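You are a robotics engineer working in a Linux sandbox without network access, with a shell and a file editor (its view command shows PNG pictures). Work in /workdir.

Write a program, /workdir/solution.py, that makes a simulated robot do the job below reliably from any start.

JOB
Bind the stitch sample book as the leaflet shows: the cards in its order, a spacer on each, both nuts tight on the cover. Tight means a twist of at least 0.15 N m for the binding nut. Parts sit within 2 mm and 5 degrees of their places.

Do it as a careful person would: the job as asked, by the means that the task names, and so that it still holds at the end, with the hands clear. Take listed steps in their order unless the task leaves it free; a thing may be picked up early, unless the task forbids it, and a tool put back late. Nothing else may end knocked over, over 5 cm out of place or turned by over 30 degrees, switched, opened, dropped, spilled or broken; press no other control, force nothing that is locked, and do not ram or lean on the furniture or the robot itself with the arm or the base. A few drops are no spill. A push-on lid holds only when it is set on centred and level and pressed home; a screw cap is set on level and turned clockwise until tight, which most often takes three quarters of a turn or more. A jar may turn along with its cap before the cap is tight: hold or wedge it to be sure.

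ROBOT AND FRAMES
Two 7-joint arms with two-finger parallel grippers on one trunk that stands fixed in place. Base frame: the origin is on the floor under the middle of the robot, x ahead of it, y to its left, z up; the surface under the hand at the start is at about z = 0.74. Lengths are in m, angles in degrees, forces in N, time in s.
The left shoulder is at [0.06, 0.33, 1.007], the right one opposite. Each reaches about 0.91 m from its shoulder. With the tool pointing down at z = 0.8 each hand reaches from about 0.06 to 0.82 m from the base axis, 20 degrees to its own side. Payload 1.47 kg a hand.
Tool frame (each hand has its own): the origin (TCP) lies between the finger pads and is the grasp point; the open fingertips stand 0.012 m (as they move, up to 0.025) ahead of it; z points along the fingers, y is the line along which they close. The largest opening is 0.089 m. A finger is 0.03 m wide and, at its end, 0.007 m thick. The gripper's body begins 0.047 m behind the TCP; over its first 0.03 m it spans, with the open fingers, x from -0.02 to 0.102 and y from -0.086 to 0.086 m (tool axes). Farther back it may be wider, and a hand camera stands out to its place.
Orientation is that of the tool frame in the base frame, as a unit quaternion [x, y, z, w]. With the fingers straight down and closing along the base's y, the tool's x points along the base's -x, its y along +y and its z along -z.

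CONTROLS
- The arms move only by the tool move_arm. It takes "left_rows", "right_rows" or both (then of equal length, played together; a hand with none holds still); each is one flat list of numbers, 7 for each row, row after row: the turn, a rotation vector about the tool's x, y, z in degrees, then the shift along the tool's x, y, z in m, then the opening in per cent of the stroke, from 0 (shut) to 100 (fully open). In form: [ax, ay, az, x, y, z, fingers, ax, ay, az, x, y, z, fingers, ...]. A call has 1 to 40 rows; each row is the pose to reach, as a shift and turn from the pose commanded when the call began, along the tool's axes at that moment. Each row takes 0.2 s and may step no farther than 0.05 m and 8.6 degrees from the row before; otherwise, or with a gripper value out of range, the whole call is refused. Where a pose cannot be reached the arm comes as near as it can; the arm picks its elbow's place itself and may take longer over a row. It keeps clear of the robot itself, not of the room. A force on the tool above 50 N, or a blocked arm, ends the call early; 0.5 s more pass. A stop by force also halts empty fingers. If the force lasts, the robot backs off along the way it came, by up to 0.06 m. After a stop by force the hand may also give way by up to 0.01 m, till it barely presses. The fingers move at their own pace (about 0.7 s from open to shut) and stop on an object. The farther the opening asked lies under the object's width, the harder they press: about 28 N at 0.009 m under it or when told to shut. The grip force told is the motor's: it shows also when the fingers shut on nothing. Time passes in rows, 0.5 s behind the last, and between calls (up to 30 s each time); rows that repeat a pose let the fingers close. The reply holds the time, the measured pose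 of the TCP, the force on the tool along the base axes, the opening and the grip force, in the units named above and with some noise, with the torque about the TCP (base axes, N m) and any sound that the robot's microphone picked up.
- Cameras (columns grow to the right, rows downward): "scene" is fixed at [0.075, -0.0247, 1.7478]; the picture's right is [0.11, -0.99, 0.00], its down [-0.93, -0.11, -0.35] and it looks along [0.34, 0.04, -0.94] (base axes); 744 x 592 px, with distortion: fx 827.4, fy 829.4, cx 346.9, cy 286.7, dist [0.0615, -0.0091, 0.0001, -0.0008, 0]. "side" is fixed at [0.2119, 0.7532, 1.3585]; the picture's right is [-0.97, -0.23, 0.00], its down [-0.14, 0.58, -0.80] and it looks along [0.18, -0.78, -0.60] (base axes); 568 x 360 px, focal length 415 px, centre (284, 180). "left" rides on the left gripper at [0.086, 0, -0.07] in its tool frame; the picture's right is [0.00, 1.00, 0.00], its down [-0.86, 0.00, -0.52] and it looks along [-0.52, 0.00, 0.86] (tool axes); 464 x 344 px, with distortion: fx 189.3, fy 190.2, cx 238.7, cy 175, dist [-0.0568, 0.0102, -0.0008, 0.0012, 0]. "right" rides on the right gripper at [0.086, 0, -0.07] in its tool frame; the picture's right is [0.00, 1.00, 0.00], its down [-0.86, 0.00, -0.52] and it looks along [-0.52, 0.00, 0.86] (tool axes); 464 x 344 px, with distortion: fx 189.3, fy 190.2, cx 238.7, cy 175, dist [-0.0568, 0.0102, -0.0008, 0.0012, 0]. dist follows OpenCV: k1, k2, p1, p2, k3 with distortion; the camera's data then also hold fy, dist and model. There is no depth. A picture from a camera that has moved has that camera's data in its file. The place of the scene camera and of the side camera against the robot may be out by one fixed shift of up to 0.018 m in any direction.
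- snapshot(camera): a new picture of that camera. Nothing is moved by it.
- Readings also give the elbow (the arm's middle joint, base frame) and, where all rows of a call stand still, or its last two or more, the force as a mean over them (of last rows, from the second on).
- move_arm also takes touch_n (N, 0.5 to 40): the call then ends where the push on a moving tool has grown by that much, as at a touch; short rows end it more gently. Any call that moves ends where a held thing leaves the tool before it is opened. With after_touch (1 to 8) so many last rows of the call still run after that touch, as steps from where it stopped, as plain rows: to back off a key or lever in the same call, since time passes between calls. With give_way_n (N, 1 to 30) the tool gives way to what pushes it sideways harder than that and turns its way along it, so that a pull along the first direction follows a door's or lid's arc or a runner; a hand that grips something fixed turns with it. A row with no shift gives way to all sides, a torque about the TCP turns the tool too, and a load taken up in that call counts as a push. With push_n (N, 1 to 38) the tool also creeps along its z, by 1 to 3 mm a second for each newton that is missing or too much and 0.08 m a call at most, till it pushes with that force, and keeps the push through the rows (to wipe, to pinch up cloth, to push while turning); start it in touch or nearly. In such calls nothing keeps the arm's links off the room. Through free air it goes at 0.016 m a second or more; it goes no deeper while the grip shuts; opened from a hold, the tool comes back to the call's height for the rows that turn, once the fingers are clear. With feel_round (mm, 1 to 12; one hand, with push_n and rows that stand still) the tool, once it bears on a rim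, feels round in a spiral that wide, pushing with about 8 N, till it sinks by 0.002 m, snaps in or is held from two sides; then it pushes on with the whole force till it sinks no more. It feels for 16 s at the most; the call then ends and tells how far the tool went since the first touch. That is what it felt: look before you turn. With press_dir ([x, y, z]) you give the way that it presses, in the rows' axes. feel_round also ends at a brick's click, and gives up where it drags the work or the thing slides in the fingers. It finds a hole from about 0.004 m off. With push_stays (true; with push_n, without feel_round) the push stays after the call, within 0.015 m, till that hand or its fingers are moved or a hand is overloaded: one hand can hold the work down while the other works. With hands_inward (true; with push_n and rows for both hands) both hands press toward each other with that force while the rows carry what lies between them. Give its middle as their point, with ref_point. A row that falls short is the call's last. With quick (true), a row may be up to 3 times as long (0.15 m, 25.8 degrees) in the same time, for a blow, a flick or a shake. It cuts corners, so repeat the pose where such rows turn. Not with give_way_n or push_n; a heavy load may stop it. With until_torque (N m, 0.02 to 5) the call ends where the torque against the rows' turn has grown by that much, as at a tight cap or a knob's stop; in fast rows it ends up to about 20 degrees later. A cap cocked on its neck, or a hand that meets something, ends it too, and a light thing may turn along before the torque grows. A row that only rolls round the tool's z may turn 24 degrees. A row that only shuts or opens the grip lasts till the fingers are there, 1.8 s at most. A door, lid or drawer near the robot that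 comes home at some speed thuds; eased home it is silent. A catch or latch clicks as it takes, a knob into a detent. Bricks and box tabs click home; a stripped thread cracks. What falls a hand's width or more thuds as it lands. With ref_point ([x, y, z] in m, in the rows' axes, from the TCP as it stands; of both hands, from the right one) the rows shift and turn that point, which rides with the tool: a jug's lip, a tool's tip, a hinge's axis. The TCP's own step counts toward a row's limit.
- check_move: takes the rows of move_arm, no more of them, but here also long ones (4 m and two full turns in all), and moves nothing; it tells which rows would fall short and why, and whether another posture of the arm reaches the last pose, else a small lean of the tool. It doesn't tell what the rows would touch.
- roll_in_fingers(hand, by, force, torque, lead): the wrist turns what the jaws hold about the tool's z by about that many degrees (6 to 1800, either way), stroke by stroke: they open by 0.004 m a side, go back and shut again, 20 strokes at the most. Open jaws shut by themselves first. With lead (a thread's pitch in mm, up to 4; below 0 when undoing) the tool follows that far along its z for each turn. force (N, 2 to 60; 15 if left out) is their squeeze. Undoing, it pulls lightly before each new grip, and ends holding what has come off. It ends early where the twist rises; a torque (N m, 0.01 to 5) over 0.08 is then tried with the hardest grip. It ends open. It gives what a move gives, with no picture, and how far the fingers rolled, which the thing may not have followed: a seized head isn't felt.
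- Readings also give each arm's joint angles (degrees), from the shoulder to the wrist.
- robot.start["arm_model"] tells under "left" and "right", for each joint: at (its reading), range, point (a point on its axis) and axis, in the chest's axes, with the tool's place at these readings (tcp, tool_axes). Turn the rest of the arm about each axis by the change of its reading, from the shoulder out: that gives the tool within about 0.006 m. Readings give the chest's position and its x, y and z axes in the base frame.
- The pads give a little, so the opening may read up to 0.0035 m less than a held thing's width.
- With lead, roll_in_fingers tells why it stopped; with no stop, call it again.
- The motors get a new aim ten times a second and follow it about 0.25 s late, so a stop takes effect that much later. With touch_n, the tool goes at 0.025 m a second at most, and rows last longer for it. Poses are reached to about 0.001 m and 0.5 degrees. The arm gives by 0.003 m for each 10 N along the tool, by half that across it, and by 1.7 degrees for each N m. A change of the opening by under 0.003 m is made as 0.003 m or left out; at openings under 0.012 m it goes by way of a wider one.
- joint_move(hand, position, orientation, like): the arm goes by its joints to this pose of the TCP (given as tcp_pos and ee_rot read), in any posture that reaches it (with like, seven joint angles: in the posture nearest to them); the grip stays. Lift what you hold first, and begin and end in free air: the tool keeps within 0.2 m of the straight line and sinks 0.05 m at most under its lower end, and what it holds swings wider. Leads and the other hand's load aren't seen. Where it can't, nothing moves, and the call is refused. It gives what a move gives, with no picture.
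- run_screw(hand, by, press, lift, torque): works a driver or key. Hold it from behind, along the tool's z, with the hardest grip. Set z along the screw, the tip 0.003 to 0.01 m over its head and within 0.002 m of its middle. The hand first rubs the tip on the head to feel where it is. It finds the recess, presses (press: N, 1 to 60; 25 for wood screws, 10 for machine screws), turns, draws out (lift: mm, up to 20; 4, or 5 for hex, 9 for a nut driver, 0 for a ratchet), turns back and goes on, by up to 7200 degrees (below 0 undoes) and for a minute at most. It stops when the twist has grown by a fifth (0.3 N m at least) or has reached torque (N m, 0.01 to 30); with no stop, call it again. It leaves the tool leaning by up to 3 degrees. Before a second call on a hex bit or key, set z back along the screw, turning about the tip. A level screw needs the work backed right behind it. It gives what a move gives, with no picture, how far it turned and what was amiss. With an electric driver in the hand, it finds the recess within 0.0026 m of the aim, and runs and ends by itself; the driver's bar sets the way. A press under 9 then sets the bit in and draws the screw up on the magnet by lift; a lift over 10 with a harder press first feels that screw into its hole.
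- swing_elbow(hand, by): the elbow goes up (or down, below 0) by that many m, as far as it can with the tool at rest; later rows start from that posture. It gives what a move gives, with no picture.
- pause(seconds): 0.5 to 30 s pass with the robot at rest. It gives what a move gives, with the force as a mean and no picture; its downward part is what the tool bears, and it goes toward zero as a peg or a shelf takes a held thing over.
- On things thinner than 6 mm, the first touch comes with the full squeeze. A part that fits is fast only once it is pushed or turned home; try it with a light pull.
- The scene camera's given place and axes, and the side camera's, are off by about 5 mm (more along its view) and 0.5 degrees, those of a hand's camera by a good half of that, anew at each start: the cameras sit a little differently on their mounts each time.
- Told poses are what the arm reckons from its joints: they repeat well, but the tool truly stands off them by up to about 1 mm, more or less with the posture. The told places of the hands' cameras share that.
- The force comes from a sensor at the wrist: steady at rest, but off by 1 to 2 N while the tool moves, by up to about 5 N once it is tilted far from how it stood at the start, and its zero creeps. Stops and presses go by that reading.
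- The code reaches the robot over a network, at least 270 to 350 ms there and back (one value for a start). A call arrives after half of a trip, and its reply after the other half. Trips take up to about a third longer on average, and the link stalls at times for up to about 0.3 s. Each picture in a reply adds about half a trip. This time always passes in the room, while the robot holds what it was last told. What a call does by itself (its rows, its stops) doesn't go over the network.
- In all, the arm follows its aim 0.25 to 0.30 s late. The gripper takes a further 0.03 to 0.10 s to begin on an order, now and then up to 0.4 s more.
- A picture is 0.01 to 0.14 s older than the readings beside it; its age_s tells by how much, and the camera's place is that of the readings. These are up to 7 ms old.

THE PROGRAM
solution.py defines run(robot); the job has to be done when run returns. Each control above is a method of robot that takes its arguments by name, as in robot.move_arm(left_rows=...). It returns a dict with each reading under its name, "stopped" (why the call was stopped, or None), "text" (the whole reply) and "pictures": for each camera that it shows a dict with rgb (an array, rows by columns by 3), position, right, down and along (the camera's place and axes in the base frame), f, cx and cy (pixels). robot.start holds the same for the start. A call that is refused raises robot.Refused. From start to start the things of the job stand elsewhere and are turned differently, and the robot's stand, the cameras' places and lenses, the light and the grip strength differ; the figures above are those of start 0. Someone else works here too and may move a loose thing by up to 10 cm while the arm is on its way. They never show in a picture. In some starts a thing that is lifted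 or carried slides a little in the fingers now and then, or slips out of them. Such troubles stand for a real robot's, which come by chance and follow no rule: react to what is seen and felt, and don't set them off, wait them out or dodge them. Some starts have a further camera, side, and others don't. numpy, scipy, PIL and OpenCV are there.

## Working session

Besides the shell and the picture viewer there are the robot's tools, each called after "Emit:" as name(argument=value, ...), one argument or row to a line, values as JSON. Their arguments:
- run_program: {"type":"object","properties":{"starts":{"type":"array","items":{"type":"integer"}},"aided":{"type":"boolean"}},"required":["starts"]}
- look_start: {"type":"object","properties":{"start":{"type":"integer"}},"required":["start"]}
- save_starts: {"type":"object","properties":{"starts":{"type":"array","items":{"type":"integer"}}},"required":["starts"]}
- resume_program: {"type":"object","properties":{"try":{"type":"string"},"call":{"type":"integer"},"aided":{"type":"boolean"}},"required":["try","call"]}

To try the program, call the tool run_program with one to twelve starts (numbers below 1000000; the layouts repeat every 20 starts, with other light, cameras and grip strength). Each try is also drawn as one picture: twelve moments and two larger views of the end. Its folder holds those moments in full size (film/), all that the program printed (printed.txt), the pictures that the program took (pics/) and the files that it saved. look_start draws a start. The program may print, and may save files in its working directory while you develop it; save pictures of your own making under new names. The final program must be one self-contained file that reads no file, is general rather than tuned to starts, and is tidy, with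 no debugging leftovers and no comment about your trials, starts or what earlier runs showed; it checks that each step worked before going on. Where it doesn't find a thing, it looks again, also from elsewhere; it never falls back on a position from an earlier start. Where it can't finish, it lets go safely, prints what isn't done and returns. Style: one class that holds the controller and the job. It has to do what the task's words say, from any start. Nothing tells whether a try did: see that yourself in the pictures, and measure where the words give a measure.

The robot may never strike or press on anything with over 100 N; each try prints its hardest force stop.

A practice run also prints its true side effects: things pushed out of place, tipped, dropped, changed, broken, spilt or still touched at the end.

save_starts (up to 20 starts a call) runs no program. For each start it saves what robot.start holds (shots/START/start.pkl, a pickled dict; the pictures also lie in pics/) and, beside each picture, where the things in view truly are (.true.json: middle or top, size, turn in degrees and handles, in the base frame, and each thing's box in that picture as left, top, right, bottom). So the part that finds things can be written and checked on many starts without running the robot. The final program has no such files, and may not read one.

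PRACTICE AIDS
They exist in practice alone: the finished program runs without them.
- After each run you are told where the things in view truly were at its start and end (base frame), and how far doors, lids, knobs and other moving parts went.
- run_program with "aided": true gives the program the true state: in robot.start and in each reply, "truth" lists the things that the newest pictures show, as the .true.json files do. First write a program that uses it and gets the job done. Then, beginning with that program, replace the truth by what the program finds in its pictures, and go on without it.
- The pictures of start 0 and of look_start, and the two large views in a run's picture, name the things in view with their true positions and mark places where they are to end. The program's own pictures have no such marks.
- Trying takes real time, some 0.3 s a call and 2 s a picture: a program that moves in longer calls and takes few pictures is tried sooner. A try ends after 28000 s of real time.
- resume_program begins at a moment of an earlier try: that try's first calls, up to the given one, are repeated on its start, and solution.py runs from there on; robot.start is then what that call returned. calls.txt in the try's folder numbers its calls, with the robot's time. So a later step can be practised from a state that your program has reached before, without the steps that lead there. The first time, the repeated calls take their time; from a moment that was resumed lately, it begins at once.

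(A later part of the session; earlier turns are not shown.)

```bash
cd /workdir; cat src/a_vision.py
```

```text
"""Binds the stitch sample book: cards and spacers onto the posts, then the cover and two nuts.

Poses are 4x4 matrices. A part's frame lies in the middle of its top face, with x along its
length and y toward its holes. The book's frame is that of the back cover.
"""
import itertools
from types import SimpleNamespace

import cv2
import numpy as np
from scipy.optimize import linear_sum_assignment
from scipy.spatial.transform import Rotation

MM = 0.001
DEG = np.pi / 180

TABLE_GUESS = 0.74          # the table's height, until a finger has felt the back cover
BOARD_DEPTH = 0.003         # the board's top lies this far under the back cover's top
TABLE_DEPTH = 0.009         # and the table this far
REST_HEIGHT = 0.009         # the top of a flat part on its rests stands this far over it
POST_HEIGHT = 0.041         # and the posts' tips this far
POSTS = (0.05, -0.05)       # where they stand along the book
BOARD = ((-0.38, -0.235), (0.38, 0.085))    # the board's corners in the book's frame
PILOT = 0.003               # the unthreaded length at a post's tip
PITCH = 0.0008
SAMPLES = 5
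TIGHT = 0.26                # N m; the job asks for 0.15 at least
STROKE = 0.0888             # the fingers' full opening


# ---------------------------------------------------------------- poses

def frame(rotation=np.eye(3), position=(0, 0, 0)):
    pose = np.eye(4)
    pose[:3, :3], pose[:3, 3] = rotation, position
    return pose


def shift(x=0.0, y=0.0, z=0.0):
    return frame(position=(x, y, z))


def turn(axis, degrees):
    return frame(Rotation.from_euler(axis, degrees, degrees=True).as_matrix())


def twist(vector):
    """The pose of a shift (m) and a rotation vector (rad)."""
    return frame(Rotation.from_rotvec(vector[3:6]).as_matrix(), vector[:3])


def untwist(pose):
    return np.concatenate([pose[:3, 3], Rotation.from_matrix(pose[:3, :3]).as_rotvec()])


def inverse(pose):
    return np.linalg.inv(pose)


def carried(pose, points):
    return np.asarray(points) @ pose[:3, :3].T + pose[:3, 3]


def yaw_of(pose):
    return np.arctan2(pose[1, 0], pose[0, 0]) / DEG


def tilt_of(pose):
    return np.arccos(min(1.0, abs(pose[2, 2]))) / DEG


def levelled(pose):
    return shift(*pose[:3, 3]) @ turn('z', yaw_of(pose))


def headed(pose, direction):
    """The pose turned about its own z until its x lies as near as it can to a direction."""
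    x, y, _ = direction @ pose[:3, :3]
    return pose @ turn('z', np.arctan2(y, x) / DEG)


def at_height(pose, z):
    return shift(z=z - pose[2, 3]) @ pose


def wrapped(degrees):
    return (degrees + 180) % 360 - 180


def apart(first, second):
    """The level distance between two poses."""
    return float(np.linalg.norm(first[:2, 3] - second[:2, 3]))


def changed(poses, changes):
    """Poses after shifts (mm) and turns (degrees) along their own axes, a row of six numbers each."""
    moves = np.tile(np.eye(4), (len(changes), 1, 1))
    moves[:, :3, :3] = Rotation.from_rotvec(changes[:, 3:] * DEG).as_matrix()
    moves[:, :3, 3] = changes[:, :3] * MM
    return poses @ moves


def variations(pose, x=(0,), y=(0,), z=(0,), roll=(0,), pitch=(0,), yaw=(0,)):
    """The pose with every mix of these changes."""
    return changed(pose, np.array(list(itertools.product(x, y, z, roll, pitch, yaw)), float))


def steps(limit, step):
    count = int(round(limit / step))
    return np.arange(-count, count + 1) * step


def box(xs, ys, zs):
    return np.array(list(itertools.product(xs, ys, zs)), float)


# ---------------------------------------------------------------- shapes
# Measures are given in mm. An edge point is a row of six numbers: its place, and the
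# direction that leads off its face.

def segment(start, end, outward, z=0.0, spacing=3.0):
    start, end = np.array(start, float), np.array(end, float)
    length = np.linalg.norm(end - start)
    along = np.linspace(2, length - 2, max(2, int(length / spacing))) / length
    return np.array([[*(start + share * (end - start)) * MM, z * MM, *outward, 0] for share in along])


def outline(x0, x1, y0, y1, z=0.0, spacing=3.0):
    return np.vstack([segment((x0, y0), (x1, y0), (0, -1), z, spacing),
                      segment((x0, y1), (x1, y1), (0, 1), z, spacing),
                      segment((x0, y0), (x0, y1), (-1, 0), z, spacing / 2),
                      segment((x1, y0), (x1, y1), (1, 0), z, spacing / 2)])


def ring(x, y, radius, count=16, hole=True):
    angles = np.arange(count) * 2 * np.pi / count
    spokes = np.column_stack([np.cos(angles), np.sin(angles), np.zeros(count)])
    return np.hstack([((x, y, 0) + radius * spokes) * MM, -spokes if hole else spokes])


def patch(xs, ys, z=0.0):
    return box(xs, ys, [z]) * MM


def slab(length, width, x=0, y=0, z=0):
    """Points all over a level rectangle."""
    xs, ys = (np.linspace(-size / 2, size / 2, int(size / 3) + 2) for size in (length, width))
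    return patch(xs + x, ys + y, z)


def mirrored(edges):
    return np.vstack([edges * (sx, sy, 1, sx, sy, 1) for sx in (1, -1) for sy in (1, -1)])


def make_shape(name, size, edges, spine=0, face=None, white=None, colour=None, raised=(), rests=()):
    """spine: where along y the holes lie. face, white: points of its own colour and of its label.
    colour: its tint. raised, rests: slabs that stand on it, and those that it is laid out on."""
    length, width, height = np.array(size) * MM
    return SimpleNamespace(name=name, length=length, width=width, height=height, edges=np.vstack(edges),
                           spine=spine * MM, face=face, white=white, colour=colour,
                           top=np.vstack([slab(*size[:2]), *raised]), rests=rests)


TAN = np.array([0.15, 0.28])    # a spacer's tint
HOLES = [ring(-50, 20, 3), ring(50, 20, 3)]
BARS = [slab(8, 44, x, 0, -3) for x in (-40, 40)]
CARD = make_shape('card', (150, 56, 3), [outline(-75, 75, -28, 28), outline(-66, 66, -23, 7, 2.8), *HOLES], 20,
                  face=patch(steps(40, 8), (15, 19, 23)), white=patch((-62, -60, 60, 62), steps(9, 3) - 8, 2.8),
                  raised=[slab(132, 30, 0, -8, 2.8)], rests=BARS)
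COVER = make_shape('front cover', (150, 56, 3), [outline(-75, 75, -28, 28), outline(-50, 50, -20, 2, 0.2), *HOLES], 20,
                   face=patch(steps(40, 8), (10, 16, 22)), white=patch(steps(45, 9), (-17, -1)), rests=BARS)
SPACER = make_shape('spacer', (150, 16, 3), [outline(-75, 75, -8, 8), ring(-50, 0, 3), ring(50, 0, 3)],
                    face=patch((-66, -60, -36, -24, -12, 0, 12, 24, 36, 60, 66), (-3, 0, 3)), colour=TAN,
                    rests=[slab(8, 12, x, 0, -3) for x in (-35, 35)])
LAYERS = [CARD, SPACER] * SAMPLES + [COVER]
NUT_RIM, NUT_HOLE = ring(0, 0, 12, 36, hole=False), ring(0, 0, 2.3)
NUT = make_shape('nut', (24, 24, 13), [NUT_RIM, NUT_HOLE])
NUT_PROFILE = np.array([(11.7, -0.3), (11.9, -7.5), (6.3, -13)]) * MM     # radius and height of its outer corners
KNOB = shift(z=-0.004)      # the middle of its knurled part
# How a nut can lie: its tilt, the headings to try, how far its heading may sway, and a handicap for rarer ways.
NUT_LIES = ((0, 1, 1, 0), (42, 16, 8, 0.03), (90, 24, 8, 0.03), (180, 1, 1, 0.12))
JIG = make_shape('jig', (170, 76, 3), [mirrored(np.vstack([
    segment((85, 17), (85, 38), (1, 0), 0, 1.5), segment((64, 38), (85, 38), (0, 1), 0, 1.5)]))],
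    raised=[slab(5, 5, x / MM, 20, POST_HEIGHT / MM) for x in POSTS])
BACK = make_shape('back cover', (154, 60, 3),
                  [segment((-62, side * 30), (62, side * 30), (0, side)) for side in (1, -1)]
                  + [segment((side * 77, -15), (side * 77, 15), (side, 0), 0, 1.5) for side in (1, -1)] + [JIG.edges], 20,
                  face=patch(steps(64, 8), (-12, -4, 4, 12)))
LEAFLET = make_shape('leaflet', (420, 306, 0), [outline(-210, 210, 0, 306, 0, 16), outline(16, 186, 12, 79, 0, 8),
                                                outline(46, 157, 23, 48, 0, 8)])
LEAFLET_SLOPE = turn('x', 60)
PLATE_SKETCH = outline(-75.5, 75.5, -28.5, 28.5, 0, 8)
STRIP_SKETCH = np.vstack([outline(-75, 75, -8, 8, 0, 8), ring(-50, 0, 3, 4), ring(50, 0, 3, 4)])


def body(shape, pose, margin=0.0, depth=None):
    x, y = shape.length / 2 + margin, shape.width / 2 + margin
    return carried(pose, box((-x, x), (-y, y), (0, -(shape.height if depth is None else depth))))


def fingertip(gap):
    """How far the fingertips stand ahead of the TCP at an opening."""
    return float(np.sqrt(0.0564 ** 2 - (gap / 2 - 0.0087) ** 2) - 0.0314)


# ---------------------------------------------------------------- pictures

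def make_view(picture):
    axes = Rotation.from_matrix(np.column_stack([picture['right'], picture['down'], picture['along']]))
    rgb = np.asarray(picture['rgb'], np.float32)
    free = np.zeros(rgb.shape[:2], np.uint8)
    free[4:-4, 4:-4] = 1
    return SimpleNamespace(
        rgb=rgb, free=free, camera=frame(axes.as_matrix(), picture['position']), maps={},
        focal=np.array([picture['f'], picture.get('fy', picture['f'])]),
        centre=np.array([picture['cx'], picture['cy']]), distortion=np.array(picture.get('dist', np.zeros(5))))


def project(view, points, camera=None):
    camera = view.camera if camera is None else camera
    local = (np.asarray(points) - camera[:3, 3]) @ camera[:3, :3]
    depth = np.maximum(local[..., 2], 0.002)
    x, y = np.clip(local[..., 0] / depth, -2, 2), np.clip(local[..., 1] / depth, -2, 2)
    k1, k2, p1, p2, k3 = view.distortion
    r = x * x + y * y
    gain = 1 + r * (k1 + r * (k2 + r * k3))
    bent = [x * gain + 2 * p1 * x * y + p2 * (r + 2 * x * x), y * gain + p1 * (r + 2 * y * y) + 2 * p2 * x * y]
    return np.stack(bent, -1) * view.focal + view.centre


def sharpness(view, pose):
    """Pixels per mm at a place."""
    return view.focal[0] * MM / np.linalg.norm(pose[:3, 3] - view.camera[:3, 3])


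def slid(view, pose, z):
    """The pose moved along the line of sight to another height."""
    sight = pose[:3, 3] - view.camera[:3, 3]
    return shift(*sight * (z - pose[2, 3]) / sight[2]) @ pose


def sample(image, pixels, method=cv2.INTER_CUBIC):
    flat = pixels.reshape(len(pixels), -1, 2).astype(np.float32)
    values = cv2.remap(image, flat, None, method, borderMode=cv2.BORDER_CONSTANT)
    return values.reshape(pixels.shape[:-1] + image.shape[2:])


def visible(view, pixels):
    return sample(view.free, pixels, cv2.INTER_NEAREST) > 0


def without(view, *bodies):
    """The view with all that lies behind these convex bodies marked as not to be looked at."""
    free = view.free.copy()
    for corners in bodies:
        ahead = corners[(corners - view.camera[:3, 3]) @ view.camera[:3, 2] > 0.01]
        if len(ahead) > 2:
            hull = cv2.convexHull(np.round(project(view, ahead)).astype(np.int32))
            cv2.fillConvexPoly(free, hull, 0)
            cv2.polylines(free, [hull], True, 0, 3)
    return SimpleNamespace(**{**vars(view), 'free': free, 'maps': {}})


def gripper_bodies(tool, gap):
    inner, tip, wide = gap / 2, fingertip(gap), (-0.016, 0.016)
    finger = [box(wide, (inner, inner + 0.007), (tip - 0.06, tip)),
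              box(wide, (inner, inner + 0.014), (tip - 0.06, tip - 0.018)),
              np.vstack([box(wide, (inner + 0.002, inner + 0.028), (tip - 0.06, tip - 0.04)),
                         box(wide, (0.008, 0.075), (-0.07,))])]
    palm = box((-0.03, 0.03), (-0.05, 0.05), (-0.08, -0.059))
    return [carried(tool, corners) for corners in [palm, *finger, *(part * (1, -1, 1) for part in finger)]]


def colour_at(view, points):
    """The median log colour at these points, or None where too few of them show."""
    pixels = project(view, points)
    pixels = pixels[visible(view, pixels)]
    if len(pixels) < 4:
        return None
    return np.log(np.maximum(np.median(sample(view.rgb, pixels), 0), 0) + 4)


def tint(log_colour):
    """Red against green and yellow against blue, whatever the brightness."""
    red, green, blue = np.moveaxis(log_colour, -1, 0)
    return np.stack([(red - green) / 2 ** 0.5, (red + green - 2 * blue) / 6 ** 0.5], -1)


def rectify(view, plane, xs, ys):
    """The picture laid onto a plane's grid (rows follow ys), and where it shows anything."""
    grid = np.stack(np.meshgrid(xs, ys, [0.0]), -1)[:, :, 0]
    pixels = project(view, carried(plane, grid))
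    return np.maximum(sample(view.rgb, pixels, cv2.INTER_LINEAR), 0), visible(view, pixels)


# ---------------------------------------------------------------- fitting shapes to edges

def edge_maps(rgb, free, spread, colour=None):
    """For each of sixteen directions, how clearly (0 to 1) the colour changes across it nearby.
    Where a tint is given, only those edges count that lead off something of that tint."""
    smooth = cv2.GaussianBlur(np.log(rgb + 25), (0, 0), 0.9)
    gx, gy = (cv2.Sobel(smooth, cv2.CV_32F, *order, scale=0.125) for order in ((1, 0), (0, 1)))
    xx, xy, yy = (gx * gx).sum(2), (gx * gy).sum(2), (gy * gy).sum(2)
    ways = [(np.cos(angle), np.sin(angle)) for angle in np.arange(16) * np.pi / 8]
    across = [np.sqrt(np.maximum(xx * c * c + 2 * xy * c * s + yy * s * s, 0)) for c, s in ways[:8]]
    free = cv2.erode(free.astype(np.uint8), np.ones((5, 5), np.uint8))
    if colour is not None:
        off = np.linalg.norm(tint(np.log(cv2.GaussianBlur(rgb, (0, 0), 0.7) + 4)) - colour, axis=-1)
        alike = np.clip((0.33 - off) / 0.15, 0, 1).astype(np.float32)
    maps = []
    for k, (c, s) in enumerate(ways[:8 if colour is None else 16]):
        clear = np.maximum(across[k % 8] - 1.5 * across[(k + 4) % 8] - 0.008, 0) * free
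        clear = (clear / (clear + 0.025)).astype(np.float32)
        if colour is not None:
            clear *= cv2.warpAffine(alike, np.array([[1, 0, 1.8 * c], [0, 1, 1.8 * s]]), alike.shape[::-1])
        maps.append(cv2.GaussianBlur(cv2.dilate(clear, np.ones((spread, spread), np.uint8)), (0, 0), spread / 4))
    return np.array(maps * (16 // len(maps)))


def direction_bin(directions):
    return np.round(np.arctan2(directions[..., 1], directions[..., 0]) / (np.pi / 8)).astype(int) % 16


def unit(vectors):
    return vectors / (np.linalg.norm(vectors, axis=-1, keepdims=True) + 1e-12)


def nut_outline(eye):
    """Points on a nut's outline as seen from a place in its frame, the outward and the lengthwise directions."""
    sight = unit(eye - KNOB[:3, 3])
    first = unit(np.cross(sight, (1, 0.01, 0)))
    normals = NUT_RIM[:, 3:4] * first + NUT_RIM[:, 4:5] * np.cross(sight, first)
    level = normals * (1, 1, 0)
    corners = NUT_PROFILE[(np.stack([np.linalg.norm(level, axis=-1), normals[..., 2]], -1) @ NUT_PROFILE.T).argmax(-1)]
    return unit(level) * corners[..., :1] + corners[..., 1:] * (0, 0, 1), normals, np.cross(sight, normals)


def seen_edges(view, shape, edges, poses, camera):
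    """Edge points for one pose or a stack of them: in the part's frame, as pixels, and the
    unit direction in the picture that leads off the face. Seen from below, the underside counts."""
    axes = np.swapaxes(poses[..., :3, :3], -1, -2)
    eye = np.swapaxes(axes @ (camera[:3, 3] - poses[..., :3, 3])[..., None], -1, -2)
    points = edges[:, :3] - (eye[..., 2:] < 0) * np.array([0, 0, shape.height])
    normals = np.broadcast_to(edges[:, 3:], points.shape).copy()
    tangents = np.cross((0, 0, 1), normals)
    if shape is NUT:
        rim = slice(len(NUT_RIM))
        points[..., rim, :], normals[..., rim, :], tangents[..., rim, :] = nut_outline(eye)
    places = points @ axes + poses[..., None, :3, 3]
    pixels = project(view, places, camera)
    across = unit(project(view, places + 1e-4 * tangents @ axes, camera) - pixels)[..., ::-1] * (-1, 1)
    side = ((project(view, places + 1e-4 * normals @ axes, camera) - pixels) * across).sum(-1, keepdims=True)
    return points, pixels, np.where(side < 0, -across, across)


def agreement(views, shape, poses, spread):
    """For each of many poses, how well (0 to 1) the shape's edges agree with the pictures."""
    edges = shape.edges[::max(1, len(shape.edges) // 60)]
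    scores = np.zeros(len(poses))
    for view in views:
        key = spread, shape.colour is None
        if key not in view.maps:
            view.maps[key] = edge_maps(view.rgb, view.free, spread, shape.colour)
        for first in range(0, len(poses), 2000):
            _, pixels, across = seen_edges(view, shape, edges, poses[first:first + 2000], view.camera)
            column, row = np.moveaxis(np.clip(np.round(pixels), 0, np.array(view.free.shape[::-1]) - 1).astype(int), -1, 0)
            hits = view.maps[key][direction_bin(across), row, column].sum(1)
            scores[first:first + 2000] += hits / np.maximum(view.free[row, column].sum(1), 0.6 * len(edges))
    return scores / len(views)


def likeliest(views, shape, poses, count=3, spread=3):
    return poses[np.argsort(-agreement(views, shape, poses, spread))[:count]]


def brass_level(profile, on_rim):
    """What falls off along lines that lead out of a nut: yellow or glare at its rim, brightness at its hole."""
    logs = np.log(profile + 4)
    glare = np.maximum(logs[..., 0] - logs[:, -1:, 0], 0)
    return np.where(on_rim[:, None], tint(logs)[..., 1] + 0.5 * glare, logs[..., 0])


def trace(view, shape, pose, reach, camera):
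    """Finds, within reach (pixels) of each visible edge point, the first clear change of colour."""
    points, pixels, across = seen_edges(view, shape, shape.edges, pose, camera)
    eye = carried(inverse(pose), camera[:3, 3])
    edge_on = shape.width / MM * sharpness(view, pose) * abs(eye[2]) < 4.5 * np.hypot(eye[1], eye[2])
    shown = visible(view, pixels - 2 * across) & visible(view, pixels + 2 * across) & (shape is NUT or not edge_on)
    points, pixels, across = points[shown], pixels[shown], across[shown]
    endwise = np.abs(shape.edges[shown, 3]) > 0.7
    if not shown.any():
        return SimpleNamespace(points=points, pixels=pixels, across=across, endwise=endwise, shown=endwise)
    offsets = steps(reach + 1, 0.25)
    along = across[:, ::-1] * (-1, 1)
    comb = offsets[:, None, None] * across[:, None, None] + steps(0.8, 0.8)[:, None] * along[:, None, None]
    profile = np.maximum(sample(view.rgb, pixels[:, None, None] + comb).mean(2), 0)
    if shape is NUT:
        shine = brass_level(profile, np.flatnonzero(shown) < len(NUT_RIM)) * profile.mean((1, 2))[:, None]
        slope = shine[:, :-4] - shine[:, 4:]
    else:
        slope = np.linalg.norm(profile[:, :-4] - profile[:, 4:], axis=2)
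    before, middle, after = slope[:, :-2], slope[:, 1:-1], slope[:, 2:]
    peaks = middle * (middle > before) * (middle >= after)
    clear = peaks > np.maximum(0.45 * peaks.max(1), 0.045 * profile.mean((1, 2)))[:, None]
    pick = np.arange(len(points)), clear.argmax(1)
    bend = np.minimum(before[pick] - 2 * middle[pick] + after[pick], -1e-9)
    found = offsets[3:-3][pick[1]] + 0.25 * np.clip(0.5 * (before[pick] - after[pick]) / bend, -1, 1)
    keep = clear.any(1)
    return SimpleNamespace(points=points[keep], pixels=(pixels + found[:, None] * across)[keep],
                           across=across[keep], endwise=endwise[keep], shown=endwise)


def fit(views, shape, pose, slack, mount_slack=(0, 0), reaches=(3, 2, 1.2, 0.8), seeds=None):
    """Fits a shape's pose to its edges in one or more views, and with it a camera's mount if asked.

    slack is how far the pose may be off: x, y, z in mm and roll, pitch, yaw in degrees. Edges are
    sought within each of the reaches (mm) in turn, at first round the seeds, if each view has its
    own idea of the pose. The result's support is the share of the visible edges that lie where
    the pose puts them, with those along the shape and across it counted alike.
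    """
    scale = np.repeat([MM, DEG, MM, DEG], 3) * np.concatenate([slack, np.repeat(mount_slack, 3)])
    loose = np.flatnonzero(scale)

    def poses(values):
        change = np.zeros(12)
        change[loose] = values * scale[loose]
        return pose @ twist(change[:6]), twist(change[6:])

    def misses(values):
        part, mount = poses(values)
        return np.concatenate([((project(view, carried(part, seen.points), view.camera @ mount) - seen.pixels)
                                * seen.across).sum(1) for view, seen in zip(views, traces)])

    values = np.zeros(len(loose))
    for reach in np.maximum(np.array(reaches) * max(sharpness(view, pose) for view in views), 1.5):
        part, mount = poses(values)
        traces = [trace(view, shape, seed, reach, view.camera @ mount)
                  for view, seed in zip(views, seeds or [part] * len(views))]
        errors, seeds = misses(values), None
        slopes = np.column_stack([(misses(values + 1e-3 * way) - errors) / 1e-3 for way in np.eye(len(loose))])
        change = np.zeros(len(loose))
        for width in reach * np.array([1, 0.5, 0.3, 0.2, 0.2, 0.2]):
            weighted = slopes.T / (1 + ((errors + slopes @ change) / width) ** 2)
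            change = -np.linalg.solve(weighted @ slopes + np.eye(len(loose)), weighted @ errors + values)
        values = values + change
    part, mount = poses(values)
    agree = np.concatenate([seen.endwise for seen in traces])[np.abs(misses(values)) < 0.6]
    shown, whole = np.concatenate([seen.shown for seen in traces]), np.abs(shape.edges[:, 3]) > 0.7
    shares = [(agree == kind).sum() / max((shown == kind).sum(), 0.45 * (whole == kind).sum() * len(views))
              for kind in (True, False)]
    return SimpleNamespace(shape=shape, pose=part, mount=mount, support=float(np.sqrt(np.prod(shares))))


def best(fits):
    return max(fits, key=lambda found: found.support, default=None)
```

```bash
cd /workdir; cat src/b_find.py; cat src/z_dev.py; cat dev/resume.py; cat exp/p1.py; cat dev/tr.sh
```

```text
# ---------------------------------------------------------------- finding things

def peaks(score, floor, radius, count):
    """The rows and columns of the highest peaks that stand this many cells apart."""
    highest = cv2.dilate(score, np.ones((2 * radius + 1,) * 2, np.uint8))
    rows, columns = np.nonzero((score >= highest) & (score > floor))
    order = np.argsort(-score[rows, columns])[:count]
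    return zip(rows[order], columns[order])


def askew(first, second):
    """The angle between the lengths of two flat parts."""
    return np.arccos(min(1.0, abs(first[:3, 0] @ second[:3, 0]))) / DEG


def in_line(first, second, across, degrees):
    """Whether two flat parts' poses differ by little more than a shift along their length."""
    x, y, _ = carried(inverse(levelled(first)), second[:3, 3])
    return abs(x) < 0.06 and abs(y) < across and askew(first, second) < degrees


def distinct(fits, same):
    kept = []
    for found in sorted(fits, key=lambda found: -found.support):
        if not any(same(other.pose, found.pose) for other in kept):
            kept.append(found)
    return kept


def sweep(view, shape, centre, radius, count):
    """Level poses round a place, best first, at which the picture shows an outline like the shape's."""
    cell, border, sketch = 0.002, 45, STRIP_SKETCH if shape is SPACER else PLATE_SKETCH
    offsets = steps(radius + shape.length / 2, cell)
    rgb, free = rectify(view, shift(*centre), offsets, offsets)
    maps = np.pad(edge_maps(rgb, free, 3, shape.colour), ((0, 0), (border, border), (border, border)))
    score, yaws = np.zeros(free.shape, np.float32), np.zeros(free.shape)
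    for yaw in range(0, 180, 3):
        corners = np.round(carried(turn('z', yaw), sketch[:, :3])[:, :2] / cell).astype(int) + border
        total = np.zeros_like(score)
        for direction, (column, row) in zip(direction_bin(carried(turn('z', yaw), sketch[:, 3:])), corners):
            total += maps[direction, row:row + len(offsets), column:column + len(offsets)]
        yaws[total > score] = yaw
        score = np.maximum(score, total)
    score *= np.maximum(*np.abs(np.meshgrid(offsets, offsets))) <= radius
    spots = [SimpleNamespace(support=score[row, column],
                             pose=shift(*centre) @ shift(offsets[column], offsets[row]) @ turn('z', yaws[row, column]))
             for row, column in peaks(score / len(sketch), 0.2, 3, 4 * count)]
    return [spot.pose for spot in distinct(spots, lambda *poses: in_line(*poses, 0.005, 7))[:count]]


def shade(view, found):
    """The log colour of a card's or cover's face against its own white, or None."""
    face, white = (colour_at(view, carried(found.pose, points)) for points in (found.shape.face, found.shape.white))
    return None if face is None or white is None else face - white


def looks_right(view, found):
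    """Whether the colours at a flat part's fitted pose suit its shape."""
    face = colour_at(view, carried(found.pose, found.shape.face))
    if face is None:
        return False
    if found.shape is SPACER:
        return np.linalg.norm(tint(face) - TAN) < 0.3
    if found.shape is BACK:
        around = colour_at(view, carried(found.pose, patch(steps(48, 8), (-38, 38))))
        pixels = project(view, carried(found.pose, BACK.face))
        plain = np.log(np.maximum(sample(view.rgb, pixels[visible(view, pixels)]).mean(1), 1)).std() < 0.25
        return around is not None and plain and face[0] < around[0] - 0.25
    against = shade(view, found)
    if against is None:
        return False
    if found.shape is COVER:
        return against.mean() < -0.6 and tint(against).max() < 0
    return against.max() < 0.25 and np.linalg.norm(tint(against)) > 0.2


def tilted_fit(views, shape, pose):
    """Fits a flat part that the first view shows near a level pose, however high and tilted it lies."""
    chance, count = np.random.default_rng(0), 3000
    changes = chance.normal(0, (10, 3, 0, 7, 7, 3), (count, 6))
    changes[::3, 3] = chance.uniform(-1, 1, count // 3) * (90 if shape is SPACER else 50)
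    poses = changed(np.array([slid(views[0], pose, pose[2, 3] + rise * MM) for rise in chance.triangular(-14, -4, 40, count)]),
                    changes)
    if shape is not SPACER:
        poses[::2] = poses[::2] @ turn('z', 180)
    for spread, reach in ((5, 1), (5, 0.7), (3, 0.5), (3, 0.35), (3, 0.2)):
        poses = likeliest(views, shape, poses, 24, spread)
        changes = chance.normal(0, (8, 3, 4, 24 if shape is SPACER else 8, 4, 2), (720, 6))
        poses = np.concatenate([poses, changed(np.tile(poses, (30, 1, 1)), reach * changes)])
    found = best(fit(views, shape, guess, (3, 3, 3, 6, 3, 2)) for guess in likeliest(views, shape, poses, 8)[::7])
    if shape is SPACER and found.pose[2, 2] < 0:
        found.pose = found.pose @ shift(z=-shape.height) @ turn('x', 180)
    return found


def level_fit(view, shape, pose):
    options = [fit([view], shape, pose @ turn('z', half), (3, 3, 4, 0.5, 0.5, 2))
               for half in ((0,) if shape.white is None else (0, 180))]
    return best(option for option in options if looks_right(view, option))


def find_flat(views, shape, centre, radius, count, tilted=False):
    """The flat parts of a shape that lie within a radius of a place, best first; level ones only, unless asked."""
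    fits = []
    for first, view in enumerate(views):
        for pose in sweep(view, shape, centre, radius, count):
            if any(found.support > 0.85 and apart(slid(view, found.pose, centre[2]), pose) < 0.006 for found in fits):
                continue
            found = tilted_fit(views[first:] + views[:first], shape, pose) if tilted else level_fit(view, shape, pose)
            if found and found.support > (0.74 if shape is not BACK and not tilted else 0.6) and looks_right(view, found):
                found.tint = tint(shade(view, found)) if shape is CARD else None
                fits.append(found)
    return distinct(fits, lambda *poses: in_line(*poses, 0.008, 8))


def brass_only(view):
    """The view with brass shown white and all else black."""
    rgb = cv2.GaussianBlur(view.rgb, (0, 0), 0.7)
    glare = np.clip((rgb.max(-1) - 180) / 50, 0, 1)
    brass = np.clip((tint(np.log(rgb + 4))[..., 1] + 0.3 * glare - 0.42) / 0.2, 0, 1) * np.clip(rgb[..., 0] / 25 - 1, 0, 1)
    return SimpleNamespace(**{**vars(view), 'rgb': np.dstack([100 * brass.astype(np.float32)] * 3), 'maps': {}})


def brass_spots(brass, centre, radius, count):
    """Places, best first, where there is a round spot of brass of a nut's size."""
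    cell = 0.0015
    offsets = steps(radius, cell)
    rgb, free = rectify(brass, shift(*centre), offsets, offsets)
    amount, free = rgb[..., 0] / 100, free.astype(np.float32)
    x, y = np.meshgrid(steps(0.024, cell), steps(0.024, cell))
    distance, sector = np.hypot(x, y), np.floor(np.arctan2(y, x) / (np.pi / 4)) % 8

    def mean(mask):
        kernel = mask.astype(np.float32)
        return cv2.filter2D(amount * free, -1, kernel) / np.maximum(cv2.filter2D(free, -1, kernel), 0.6 * mask.sum())

    around = np.sort([mean((distance > 0.018) & (distance < 0.024) & (sector == k)) for k in range(8)], 0)[-3]
    score = (mean(distance < 0.012) - around).astype(np.float32)
    return [shift(*centre) @ shift(offsets[column], offsets[row]) for row, column in peaks(score, 0.25, 8, count)]


def brass_share(views, pose):
    """The share of a nut's outline that has more brass just inside it than just outside."""
    falls = []
    for view in views:
        _, pixels, across = seen_edges(view, NUT, NUT.edges, pose, view.camera)
        pairs = np.stack([pixels + step * sharpness(view, pose) * across for step in (-3, 3)], 1)[:len(NUT_RIM)]
        level = brass_level(np.maximum(sample(view.rgb, pairs), 0), np.full(len(pairs), True))
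        falls += list((level[:, 0] - level[:, 1])[visible(view, pairs).all(1)])
    return np.clip(np.array(falls) / 0.25, 0, 1).sum() / max(len(falls), 16)


def find_nuts(views, centre, radius, count, rises=(0,)):
    """The nuts within a radius of a place, best first; rises (mm) are heights to try against the place's."""
    brass, fits = [brass_only(view) for view in views], []
    for view in brass:
        for spot in brass_spots(view, centre, radius, count):
            if any(apart(slid(view, found.pose @ KNOB, centre[2]), spot) < 0.01 for found in fits):
                continue
            middles = np.concatenate([variations(slid(view, spot, centre[2] + rise * MM), steps(3, 1.5), steps(3, 1.5))
                                      for rise in rises])
            middles = likeliest(brass, NUT, middles @ inverse(KNOB), 40) @ KNOB
            options = []
            for tilt, ways, sway, handicap in NUT_LIES[:None if len(views) > 1 else 2]:
                guesses = np.concatenate([middles @ turn('z', way * 360 / ways) @ turn('x', tilt) @ inverse(KNOB)
                                          for way in range(ways)])
                found = best(fit(views, NUT, guess, (2, 2, 2, 1, sway, 0), reaches=(2, 1.5, 1, 0.8))
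                             for guess in likeliest(brass, NUT, guesses, 3, 1))
                found.support -= handicap
                options.append(found)
            found = best(options)
            found.options, found.share = options, brass_share(views, found.pose)  # DEV
            if found.support > 0.48 and brass_share(views, found.pose) > 0.95:
                found.tint = None
                fits.append(found)
    return distinct(fits, lambda *poses: apart(*poses) < 0.015)


def posts_side(views, poses):
    """Above zero where the posts stand on the +y side of the back cover's pose in each view, else below."""
    evidence = 0.0
    for (view, book), side, x in itertools.product(zip(views, poses), (1, -1), (50, -50)):
        post, left, right = (colour_at(view, carried(book, box((x + dx,), (side * 20 + dy,), np.arange(24, 40, 2)) * MM))
                             for dx, dy in ((0, 0), (6, 6), (-6, -6)))
        if post is not None and left is not None and right is not None:
            evidence += side * max(0.0, tint(post)[1] - max(tint(left)[1], tint(right)[1]))
    return evidence


def find_post(view, guess):
    """The pose of a post's tip, seen from straight above against the dark cover, or None."""
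    offsets = steps(0.006, 0.00025)
    rgb, free = rectify(view, guess @ shift(z=-PILOT), offsets, offsets)
    brass = rgb[..., 0] - rgb[..., 2]
    low, high = np.percentile(brass, (30, 97))
    weight = np.clip((brass - low) / (high - low + 1e-6) * 2.5 - 0.5, 0, 1)
    if not free.all() or high - low < 15 or not 8 < weight.sum() * 0.25 ** 2 < 45:
        return None
    return guess @ shift(weight.sum(0) @ offsets / weight.sum(), weight.sum(1) @ offsets / weight.sum())


def find_hole(view, guess):
    """The pose of a nut's top by its dark hole, which lies in a guess's plane and near its x axis, or None."""
    xs, ys = steps(0.012, 0.00025), steps(0.007, 0.00025)
    light, (x, y) = rectify(view, guess, xs, ys)[0].sum(-1) + 12, np.meshgrid(xs, ys)
    dip = cv2.GaussianBlur(np.log(light), (0, 0), 12) - cv2.GaussianBlur(np.log(light), (0, 0), 5)
    deepest = np.argmax(dip * (np.abs(x) < 0.007) * (np.abs(y) < 0.003))
    distance = np.hypot(x - x.flat[deepest], y - y.flat[deepest])
    weight = np.clip(0.75 - light / np.median(light[(distance > 0.004) & (distance < 0.006)]), 0, 1) * (distance < 0.0038)
    note('hole', weight.sum() * 0.25 ** 2)  # DEV
    if not 1.2 < weight.sum() * 0.25 ** 2 < 14:
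        return None
    return guess @ shift(np.average(x, weights=weight), np.average(y, weights=weight))


def find_leaflet(view, foot):
    """Fits the leaflet, which stands on the table somewhere near a pose for the middle of its foot."""
    guesses = variations(foot, steps(240, 8), steps(96, 6), yaw=steps(24, 2)) @ LEAFLET_SLOPE
    fits = []
    for rough in likeliest([view], LEAFLET, guesses, 6, 7):
        near = variations(rough @ inverse(LEAFLET_SLOPE), steps(9, 3), steps(9, 3), steps(6, 3), yaw=steps(2, 1))
        fits.append(fit([view], LEAFLET, likeliest([view], LEAFLET, near @ LEAFLET_SLOPE, 1)[0], (4, 4, 4, 1, 1, 1)))
    return best(fits)


def read_order(view, leaflet, tints):
    """The cards' tints in the order of the leaflet's steps 2 to 6, or None where that isn't plain."""
    strength, counts = np.linalg.norm(tints, axis=1), []
    for step in range(1, SAMPLES + 1):
        left, bottom = -201 + 100.5 * (step % 4), 186 - 89 * (step // 4)
        rgb, free = rectify(view, leaflet, (left + np.arange(4, 97, 0.7)) * MM, (bottom + np.arange(22, 68, 0.7)) * MM)
        if free.mean() < 0.9:
            return None
        colours = np.log(rgb[free] + 4)
        paper = np.median(colours[colours.sum(1) >= np.percentile(colours.sum(1), 80)], 0)
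        seen = tint(colours - paper)
        along = seen @ tints.T / strength
        off_hue = np.arccos(np.clip(along / (np.linalg.norm(seen, axis=1, keepdims=True) + 1e-9), -1, 1)) / DEG
        counts.append((np.clip(along / strength - 0.3, 0, 0.7) ** 2 * np.exp(-(off_hue / 16) ** 2)).sum(0))
    shares = np.array(counts) / (np.sum(counts, 0) + 1e-9)
    panels, cards = linear_sum_assignment(-np.log(shares + 1e-3))
    note('shares', np.round(shares[:, cards], 2).tolist())  # DEV
    return tints[cards] if (shares.argmax(0)[cards] == panels).all() else None


import pickle, time, traceback
T0 = time.time()
LOG = []
OUT = []
real_print = print


def print(*a):
    OUT.append(' '.join(str(x) for x in a))


np.set_printoptions(precision=2, suppress=True, linewidth=200)


def fmt(x):
    if isinstance(x, np.ndarray) and x.shape == (6,):
        return '[%.1f %.1f %.1f | %.2f %.2f %.2f]' % (*(x[:3] * 1e3), *(x[3:] / DEG))
    if isinstance(x, (list, tuple)):
        return '(' + ' '.join(fmt(y) for y in x) + ')'
    if isinstance(x, float):
        return '%.4g' % x
    return str(x)


def note(tag, *a):
    if tag == 'play':
        s, n, e, o, astray = a
        r = s.readings
        extra = [l for l in r['text'].split('\n') if not l.startswith(('left_', 'right_', 'chest', 'clock', 'stopped', 'left joints', 'right joints'))]
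        print('   #%d t%.0f w%.0f %s n%d %s y%.0f j%.0f e%s F%s Tz%.2f g%.1f/%.0f %s %s %s %s' % (
            CALLS[0], r['clock'], time.time() - T0, s.hand[0], n, fmt(tuple(s.reading('tcp_pos'))), yaw_of(s.arm.aim), s.wrist(s.hand), fmt(e),
            fmt(s.reading('wrist_force')), s.reading('ft_torque')[2], s.reading('finger_gap') * 1e3, s.reading('grip_force'),
            o or '', 'ASTRAY' if astray else '', (r['stopped'] or '').replace('the force on the tool changed by as much as was asked','TOUCH').split('; the commanded')[0][:110], [x[:150] for x in extra if x] or ''))
    else:
        print(tag, *[fmt(x) for x in a])


def stage(name, binder):
    print('STAGE', name, binder.readings['clock'], round(time.time() - T0), CALLS[0])
    state = {k: v for k, v in vars(binder).items() if k != 'robot'}
    pickle.dump(state, open('state_%s.pkl' % name, 'wb'))
    if name == STOP_AT:
        raise RuntimeError('dev stop')


CALLS = [0]
DROP = []
make = Binder


class Spy:
    def __init__(self, robot):
        self._r, self.start, self.Refused, self.last = robot, robot.start, robot.Refused, robot.start

    def __getattr__(self, name):
        def call(**k):
            CALLS[0] += 1
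            drop = name == 'move_arm' and DROP and DROP.pop()
            if drop:
                key = next(x for x in k if x.endswith('_rows'))
                rows = np.array(k[key]).reshape(-1, 7)
                at = int(drop * len(rows))
                rows[at:, 6] += 17
                k[key] = rows[:at + 3].ravel().tolist()
                print('INJECTED drop at row', at, 'of', len(rows))
            r = getattr(self._r, name)(**k)
            if drop:
                r['stopped'] = 'the held thing left the tool'
            if name == 'snapshot':
                print('   #%d PIC %d %s' % (CALLS[0], len(LOG), k['camera']))
                LOG.append((len(LOG), k['camera'], dict(r), dict(self.last)))
            else:
                self.last = r
            return r
        return call


def run(robot):
    try:
        make(Spy(robot)).run()
    except Exception:
        print(traceback.format_exc())
    print('wall', time.time() - T0, 'epoch', T0)
    pickle.dump(LOG, open('log.pkl', 'wb'))
    open('trace.txt', 'w').write('\n'.join(OUT) + '\n')
    real_print('\n'.join((l[-500:] if l.startswith('Trace') else l[:160]) for l in OUT if l.startswith(('Stopped', 'The book', 'Traceback', 'wall', 'EXP'))))
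# usage: resume.py run stage expfile  -> builds solution.py that restores the binder's state and runs experiment(b)
import sys,base64,subprocess,zlib
run,stage,exp=sys.argv[1:4]
subprocess.run(['./build.sh','dev',''])
blob=base64.b64encode(zlib.compress(open(f'runs/{run}/state_{stage}.pkl','rb').read())).decode()
n=[l.split()[-1] for l in open(f'runs/{run}/trace.txt') if l.startswith('STAGE '+stage)][0]
open('solution.py','a').write(f'''
import base64, zlib
def make(robot):
    b = Binder.__new__(Binder)
    vars(b).update(pickle.loads(zlib.decompress(base64.b64decode("{blob}"))))
    b.robot = robot
    for part in b.loose:
        part.shape = next(s for s in (CARD, COVER, SPACER, NUT) if s.name == part.shape.name)
    CALLS[0] = {n}
    return SimpleNamespace(run=lambda: experiment(b))
'''+open(exp).read())
print('resume at call',n,len(blob))

def make(robot):
    b = Binder(robot)
    return SimpleNamespace(run=lambda: experiment(b))

def show(b, tag):
    print('EXP', tag, b.hand[0], 't%.1f' % b.readings['clock'], np.round(b.reading('tcp_pos'), 3), np.round(b.reading('joint angles')).astype(int), np.round(b.reading('elbow'), 2), (b.readings['stopped'] or '')[:30])

def jm(b, pose, like=None):
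    k = {} if like is None else dict(like=list(map(float, like)))
    try:
        b.readings = b.robot.joint_move(hand=b.hand, position=pose[:3, 3].tolist(), orientation=Rotation.from_matrix(pose[:3, :3]).as_quat().tolist(), **k)
        b.arm.aim = b.measured(b.hand)
        show(b, 'jm ok')
        return True
    except b.robot.Refused as e:
        print('EXP refused', str(e)[:120])

def experiment(b):
    for hand, s in HANDS.items():
        b.use(hand)
        hover = shift(0.60, 0.03 * s, 0.90) @ turn('z', -90 * s) @ DOWN
        b.travel(hover); show(b, 'hover')
        canon = np.array(b.reading('joint angles'))
        for near in ((0.45, 0.345), (0.43, 0.3), (0.47, 0.3)):
            b.travel(shift(near[0], near[1] * s, 0.84) @ turn('z', 90 * s) @ DOWN)
            b.travel(shift(near[0], near[1] * s, 0.84) @ turn('z', -90 * s) @ DOWN); show(b, 'near')
            b.travel(hover); show(b, 'back')
            if np.abs(np.array(b.reading('joint angles')) - canon)[:3].max() > 70:
                if not jm(b, hover, canon):
                    mid = shift(0.46, 0.25 * s, 0.98) @ turn('z', -90 * s) @ DOWN
                    b.travel(mid); show(b, 'mid')
                    jm(b, mid, canon)
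                    b.travel(hover); show(b, 'back2')
#!/bin/bash
# usage: tr.sh run from-pattern lines [width]
sed -n "/$2/,\$p" runs/$1/trace.txt | sed -n "$3p" | sed "s/stopped in row/row/; s/(left hand)://; s/(right hand)://; s/; the commanded pose is now the measured one//; s/the torque grew by the amount asked/TORQUE/; s/ w[0-9]* / /; s/{'touch_n': \([0-9.]*\)}/t\1/; s/{'until_torque': \([0-9.]*\)}/q\1/; s/  */ /g" | cut -c1-${4:-190}
```

```bash
cd /workdir; ls runs | tail -20; grep -h EXP runs/015*/trace.txt runs/016*/trace.txt | cut -c1-130 | head -70; cat dev/j2.py dev/j1.py
```

```text
012_start12
012_start16
012_start18
012_start4
012_start6
012_start7
012_start9
013_start0
014_start0
014_start14
014_start17
014_start18
014_start2
014_start3
014_start5
014_start9
015_start0
015_start17
016_start0
016_start17
EXP hover l t7.2 [0.6  0.03 0.9 ] [ 40  33 -14  84   9  64 -66] [0.22 0.21 1.23] 
EXP near l t10.3 [0.45 0.34 0.84] [ 26  -4 -28 144  -2  40 -91] [0.1  0.34 1.3 ] 
EXP back l t13.4 [0.6  0.03 0.9 ] [ 41  33 -15  84   9  64 -66] [0.22 0.21 1.23] 
EXP near l t16.5 [0.4  0.28 0.84] [ 34 -13 -27 153  -9  39 -75] [0.06 0.36 1.3 ] 
EXP back l t19.6 [0.6  0.03 0.9 ] [ 42  33 -17  84  10  64 -67] [0.22 0.21 1.23] 
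EXP near l t22.7 [0.3  0.2  0.84] [ 43 -28 -17 166 -12  42 -53] [0.   0.41 1.29] 
EXP back l t25.8 [0.6  0.03 0.9 ] [ 42  33 -18  84  10  65 -67] [0.22 0.2  1.22] 
EXP near l t29.4 [0.35 0.4  0.84] [ 20 -26 -37 161 -23  43 -86] [-0.01  0.39  1.29] 
EXP back l t33.1 [0.6  0.03 0.9 ] [ 43  33 -18  84  11  65 -67] [0.22 0.2  1.22] 
EXP hover r t40.5 [ 0.6  -0.03  0.9 ] [-122  -38  141   83   25   67  -75] [ 0.2  -0.17  1.21] 
EXP near r t43.6 [ 0.45 -0.34  0.84] [-122    6  120  144   -8   40  -86] [ 0.09 -0.36  1.3 ] 
EXP back r t46.6 [ 0.6  -0.03  0.9 ] [-121  -39  139   83   26   68  -76] [ 0.2  -0.17  1.21] 
EXP near r t49.9 [ 0.4  -0.28  0.84] [-120   19  126  152  -24   42  -64] [ 0.06 -0.41  1.29] 
EXP back r t53.0 [ 0.6  -0.03  0.9 ] [-120  -40  137   83   28   69  -77] [ 0.2  -0.16  1.21] 
EXP near r t56.0 [ 0.3  -0.2   0.84] [-114   34  138  164  -31   47  -39] [ 0.04 -0.47  1.27] 
EXP back r t59.1 [ 0.6  -0.03  0.9 ] [-119  -40  135   83   29   69  -78] [ 0.2  -0.16  1.21] 
EXP near r t62.8 [ 0.35 -0.4   0.84] [-139   36  122  159  -41   51  -73] [-0.02 -0.46  1.26] 
EXP back r t66.5 [ 0.6  -0.03  0.9 ] [-118  -41  134   83   30   70  -78] [ 0.2  -0.16  1.2 ] 
EXP hover l t7.3 [0.6  0.03 0.9 ] [ 39  33 -14  84   8  64 -66] [0.22 0.21 1.23] 
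EXP near l t10.4 [0.45 0.34 0.84] [ 25  -3 -28 144  -2  39 -90] [0.1  0.34 1.3 ] 
EXP back l t13.5 [0.6  0.03 0.9 ] [ 40  33 -14  84   8  64 -66] [0.22 0.21 1.23] 
EXP near l t16.5 [0.4  0.28 0.84] [ 33 -13 -26 153  -9  39 -75] [0.06 0.36 1.3 ] 
EXP back l t19.6 [0.6  0.03 0.9 ] [ 39  33 -14  84   8  64 -66] [0.22 0.21 1.23] 
EXP near l t22.7 [0.3  0.2  0.84] [ 42 -28 -16 166 -11  42 -54] [-0.    0.4   1.29] 
EXP back l t25.8 [0.6  0.03 0.9 ] [ 42  33 -16  84  10  64 -67] [0.22 0.21 1.22] 
EXP near l t29.4 [0.35 0.4  0.84] [ 19 -25 -36 160 -22  43 -88] [-0.01  0.39  1.29] 
EXP back l t33.0 [0.6  0.03 0.9 ] [ 42  33 -17  84  10  64 -67] [0.22 0.21 1.23] 
EXP hover r t40.4 [ 0.6  -0.03  0.9 ] [ 51  35 -30  84  18  66 -72] [ 0.21 -0.19  1.22] 
EXP near r t43.5 [ 0.45 -0.34  0.84] [ 43  -4 -45 144  -5  40 -88] [ 0.1  -0.35  1.3 ] 
EXP back r t46.6 [ 0.6  -0.03  0.9 ] [ 51  36 -30  83  19  66 -72] [ 0.21 -0.18  1.22] 
EXP near r t49.7 [ 0.4  -0.28  0.84] [ 50 -15 -43 152 -16  40 -69] [ 0.06 -0.38  1.3 ] 
EXP back r t52.8 [ 0.6  -0.03  0.9 ] [ 52  36 -31  83  19  66 -72] [ 0.21 -0.18  1.22] 
EXP near r t55.9 [ 0.3  -0.2   0.84] [ 56 -31 -31 165 -22  44 -45] [ 0.02 -0.44  1.28] 
EXP back r t58.9 [ 0.6  -0.03  0.9 ] [ 53  36 -33  83  20  66 -72] [ 0.21 -0.18  1.22] 
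EXP near r t62.6 [ 0.35 -0.4   0.84] [ 33 -30 -50 159 -33  46 -79] [-0.02 -0.43  1.28] 
EXP back r t66.3 [ 0.6  -0.03  0.9 ] [ 55  37 -35  83  22  67 -73] [ 0.21 -0.18  1.22] 
EXP hover l t7.2 [0.6  0.03 0.9 ] [ 40  33 -14  84   8  65 -66] [0.22 0.21 1.23] 
EXP near l t20.7 [0.45 0.34 0.84] [ 65  -8 -68 143 -11  40 -84] [0.1  0.37 1.3 ] 
EXP back l t23.7 [0.6  0.03 0.9 ] [ 60  40 -44  83  29  69 -77] [0.2  0.16 1.21] 
EXP near l t37.2 [0.43 0.3  0.84] [ 124   13 -118  147   18   41  -99] [0.08 0.27 1.3 ] 
EXP back l t40.3 [0.6  0.03 0.9 ] [ 171  -45 -125   82  -38   72  -40] [0.29 0.32 1.19] 
EXP jm ok l t44.0 [0.6  0.03 0.9 ] [ 39  33 -13  84   8  64 -65] [0.22 0.21 1.22] 
EXP near l t57.5 [0.47 0.3  0.84] [ 38   1 -33 139   1  40 -86] [0.12 0.32 1.3 ] 
EXP back l t60.3 [0.6  0.03 0.9 ] [ 44  34 -21  84  13  65 -68] [0.22 0.2  1.22] 
EXP hover r t67.7 [ 0.6  -0.03  0.9 ] [-122  -39  139   83   26   68  -76] [ 0.2  -0.17  1.21] 
EXP near r t81.2 [ 0.45 -0.34  0.84] [-63  -6  61 143   8  40 -99] [ 0.1  -0.31  1.3 ] 
EXP back r t84.2 [ 0.6  -0.03  0.9 ] [ -5  42  49  83 -32  70 -43] [ 0.28 -0.31  1.2 ] 
EXP jm ok r t87.8 [ 0.6  -0.03  0.9 ] [-119  -40  136   83   29   68  -77] [ 0.2  -0.16  1.21] 
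EXP near r t101.3 [ 0.43 -0.3   0.84] [-53 -12  58 147  16  41 -98] [ 0.07 -0.27  1.3 ] 
EXP back r t104.4 [ 0.6  -0.03  0.9 ] [ -5  43  50  82 -33  71 -42] [ 0.29 -0.31  1.2 ] 
EXP jm ok r t107.8 [ 0.6  -0.03  0.9 ] [-120  -40  136   82   28   69  -77] [ 0.2  -0.16  1.21] 
EXP near r t121.4 [ 0.47 -0.3   0.84] [-97  -4 101 139   7  40 -91] [ 0.12 -0.3   1.3 ] 
EXP back r t124.3 [ 0.6  -0.03  0.9 ] [-116  -43  130   82   34   70  -80] [ 0.19 -0.15  1.2 ] 
EXP hover l t7.3 [0.6  0.03 0.9 ] [ 39  32 -14  84   8  64 -66] [0.22 0.21 1.23] 
EXP near l t20.9 [0.45 0.34 0.84] [ 60  -6 -62 144  -9  40 -86] [0.1  0.36 1.3 ] 
EXP back l t24.2 [0.6  0.03 0.9 ] [ 59  39 -41  83  27  68 -76] [0.2  0.16 1.21] 
EXP near l t37.8 [0.43 0.3  0.84] [ 126   12 -121  147   16   40  -97] [0.08 0.28 1.3 ] 
EXP back l t40.8 [0.6  0.03 0.9 ] [ 171  -46 -124   82  -38   72  -40] [0.29 0.32 1.19] 
EXP jm ok l t44.6 [0.6  0.03 0.9 ] [ 38  33 -11  84   7  64 -65] [0.23 0.21 1.23] 
EXP near l t58.2 [0.47 0.3  0.84] [ 36   1 -32 140   1  40 -86] [0.12 0.32 1.3 ] 
EXP back l t61.1 [0.6  0.03 0.9 ] [ 44  33 -20  84  12  64 -68] [0.22 0.2  1.23] 
EXP hover r t68.5 [ 0.6  -0.03  0.9 ] [ 51  36 -30  83  18  66 -72] [ 0.21 -0.18  1.22] 
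EXP near r t82.0 [ 0.45 -0.34  0.84] [ 122    5 -124  144    7   39  -97] [ 0.1  -0.31  1.3 ] 
EXP back r t85.1 [ 0.6  -0.03  0.9 ] [ 170  -46 -123   82  -39   73  -39] [ 0.29 -0.32  1.19] 
EXP jm ok r t88.7 [ 0.6  -0.03  0.9 ] [ 52  36 -31  83  19  66 -72] [ 0.21 -0.18  1.22] 
EXP near r t102.4 [ 0.43 -0.3   0.84] [ 89 -48 -82 143 -56  62 -44] [ 0.11 -0.54  1.21] 
EXP back r t105.5 [ 0.6  -0.03  0.9 ] [ 166  -54 -111   81  -50   79  -35] [ 0.31 -0.34  1.16] 
EXP jm ok r t108.7 [ 0.6  -0.03  0.9 ] [ 52  36 -32  83  19  66 -72] [ 0.21 -0.18  1.22] 
EXP near r t122.3 [ 0.47 -0.3   0.84] [ 68   2 -64 139   2  40 -88] [ 0.12 -0.32  1.3 ] 
EXP back r t125.1 [ 0.6  -0.03  0.9 ] [ 61  40 -45  83  30  69 -78] [ 0.2  -0.16  1.21] 
exec(open('dev/geo.py').read())
import glob,os
for run in sorted(glob.glob('runs/'+sys.argv[1]+'*/log.pkl')):
    run=run.split('/')[1]
    L=load(run)
    out=[]
    for i in sorted(L):
        t,c,r,last=L[i]
        if c in('left','right'):
            j=last[c+'_joint angles']
            if j[1]<5 or abs(j[0])>100: out.append('%d%s(%.2f,%.2f):%d,%d,%d'%(t,c[0],*last[c+'_tcp_pos'][:2],*j[:3]))
    print(run,len(L),' '.join(out[:14]),len(out))
exec(open('dev/geo.py').read())
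run=sys.argv[1]
L=load(run)
for t,c,r,last in [L[i] for i in range(int(sys.argv[2]),int(sys.argv[3]))]:
    if c in('left','right'):
        print(t,c,np.round(last[c+'_tcp_pos'],3),last[c+'_joint angles'],np.round(last[c+'_elbow'],3), last['chest position'])
```

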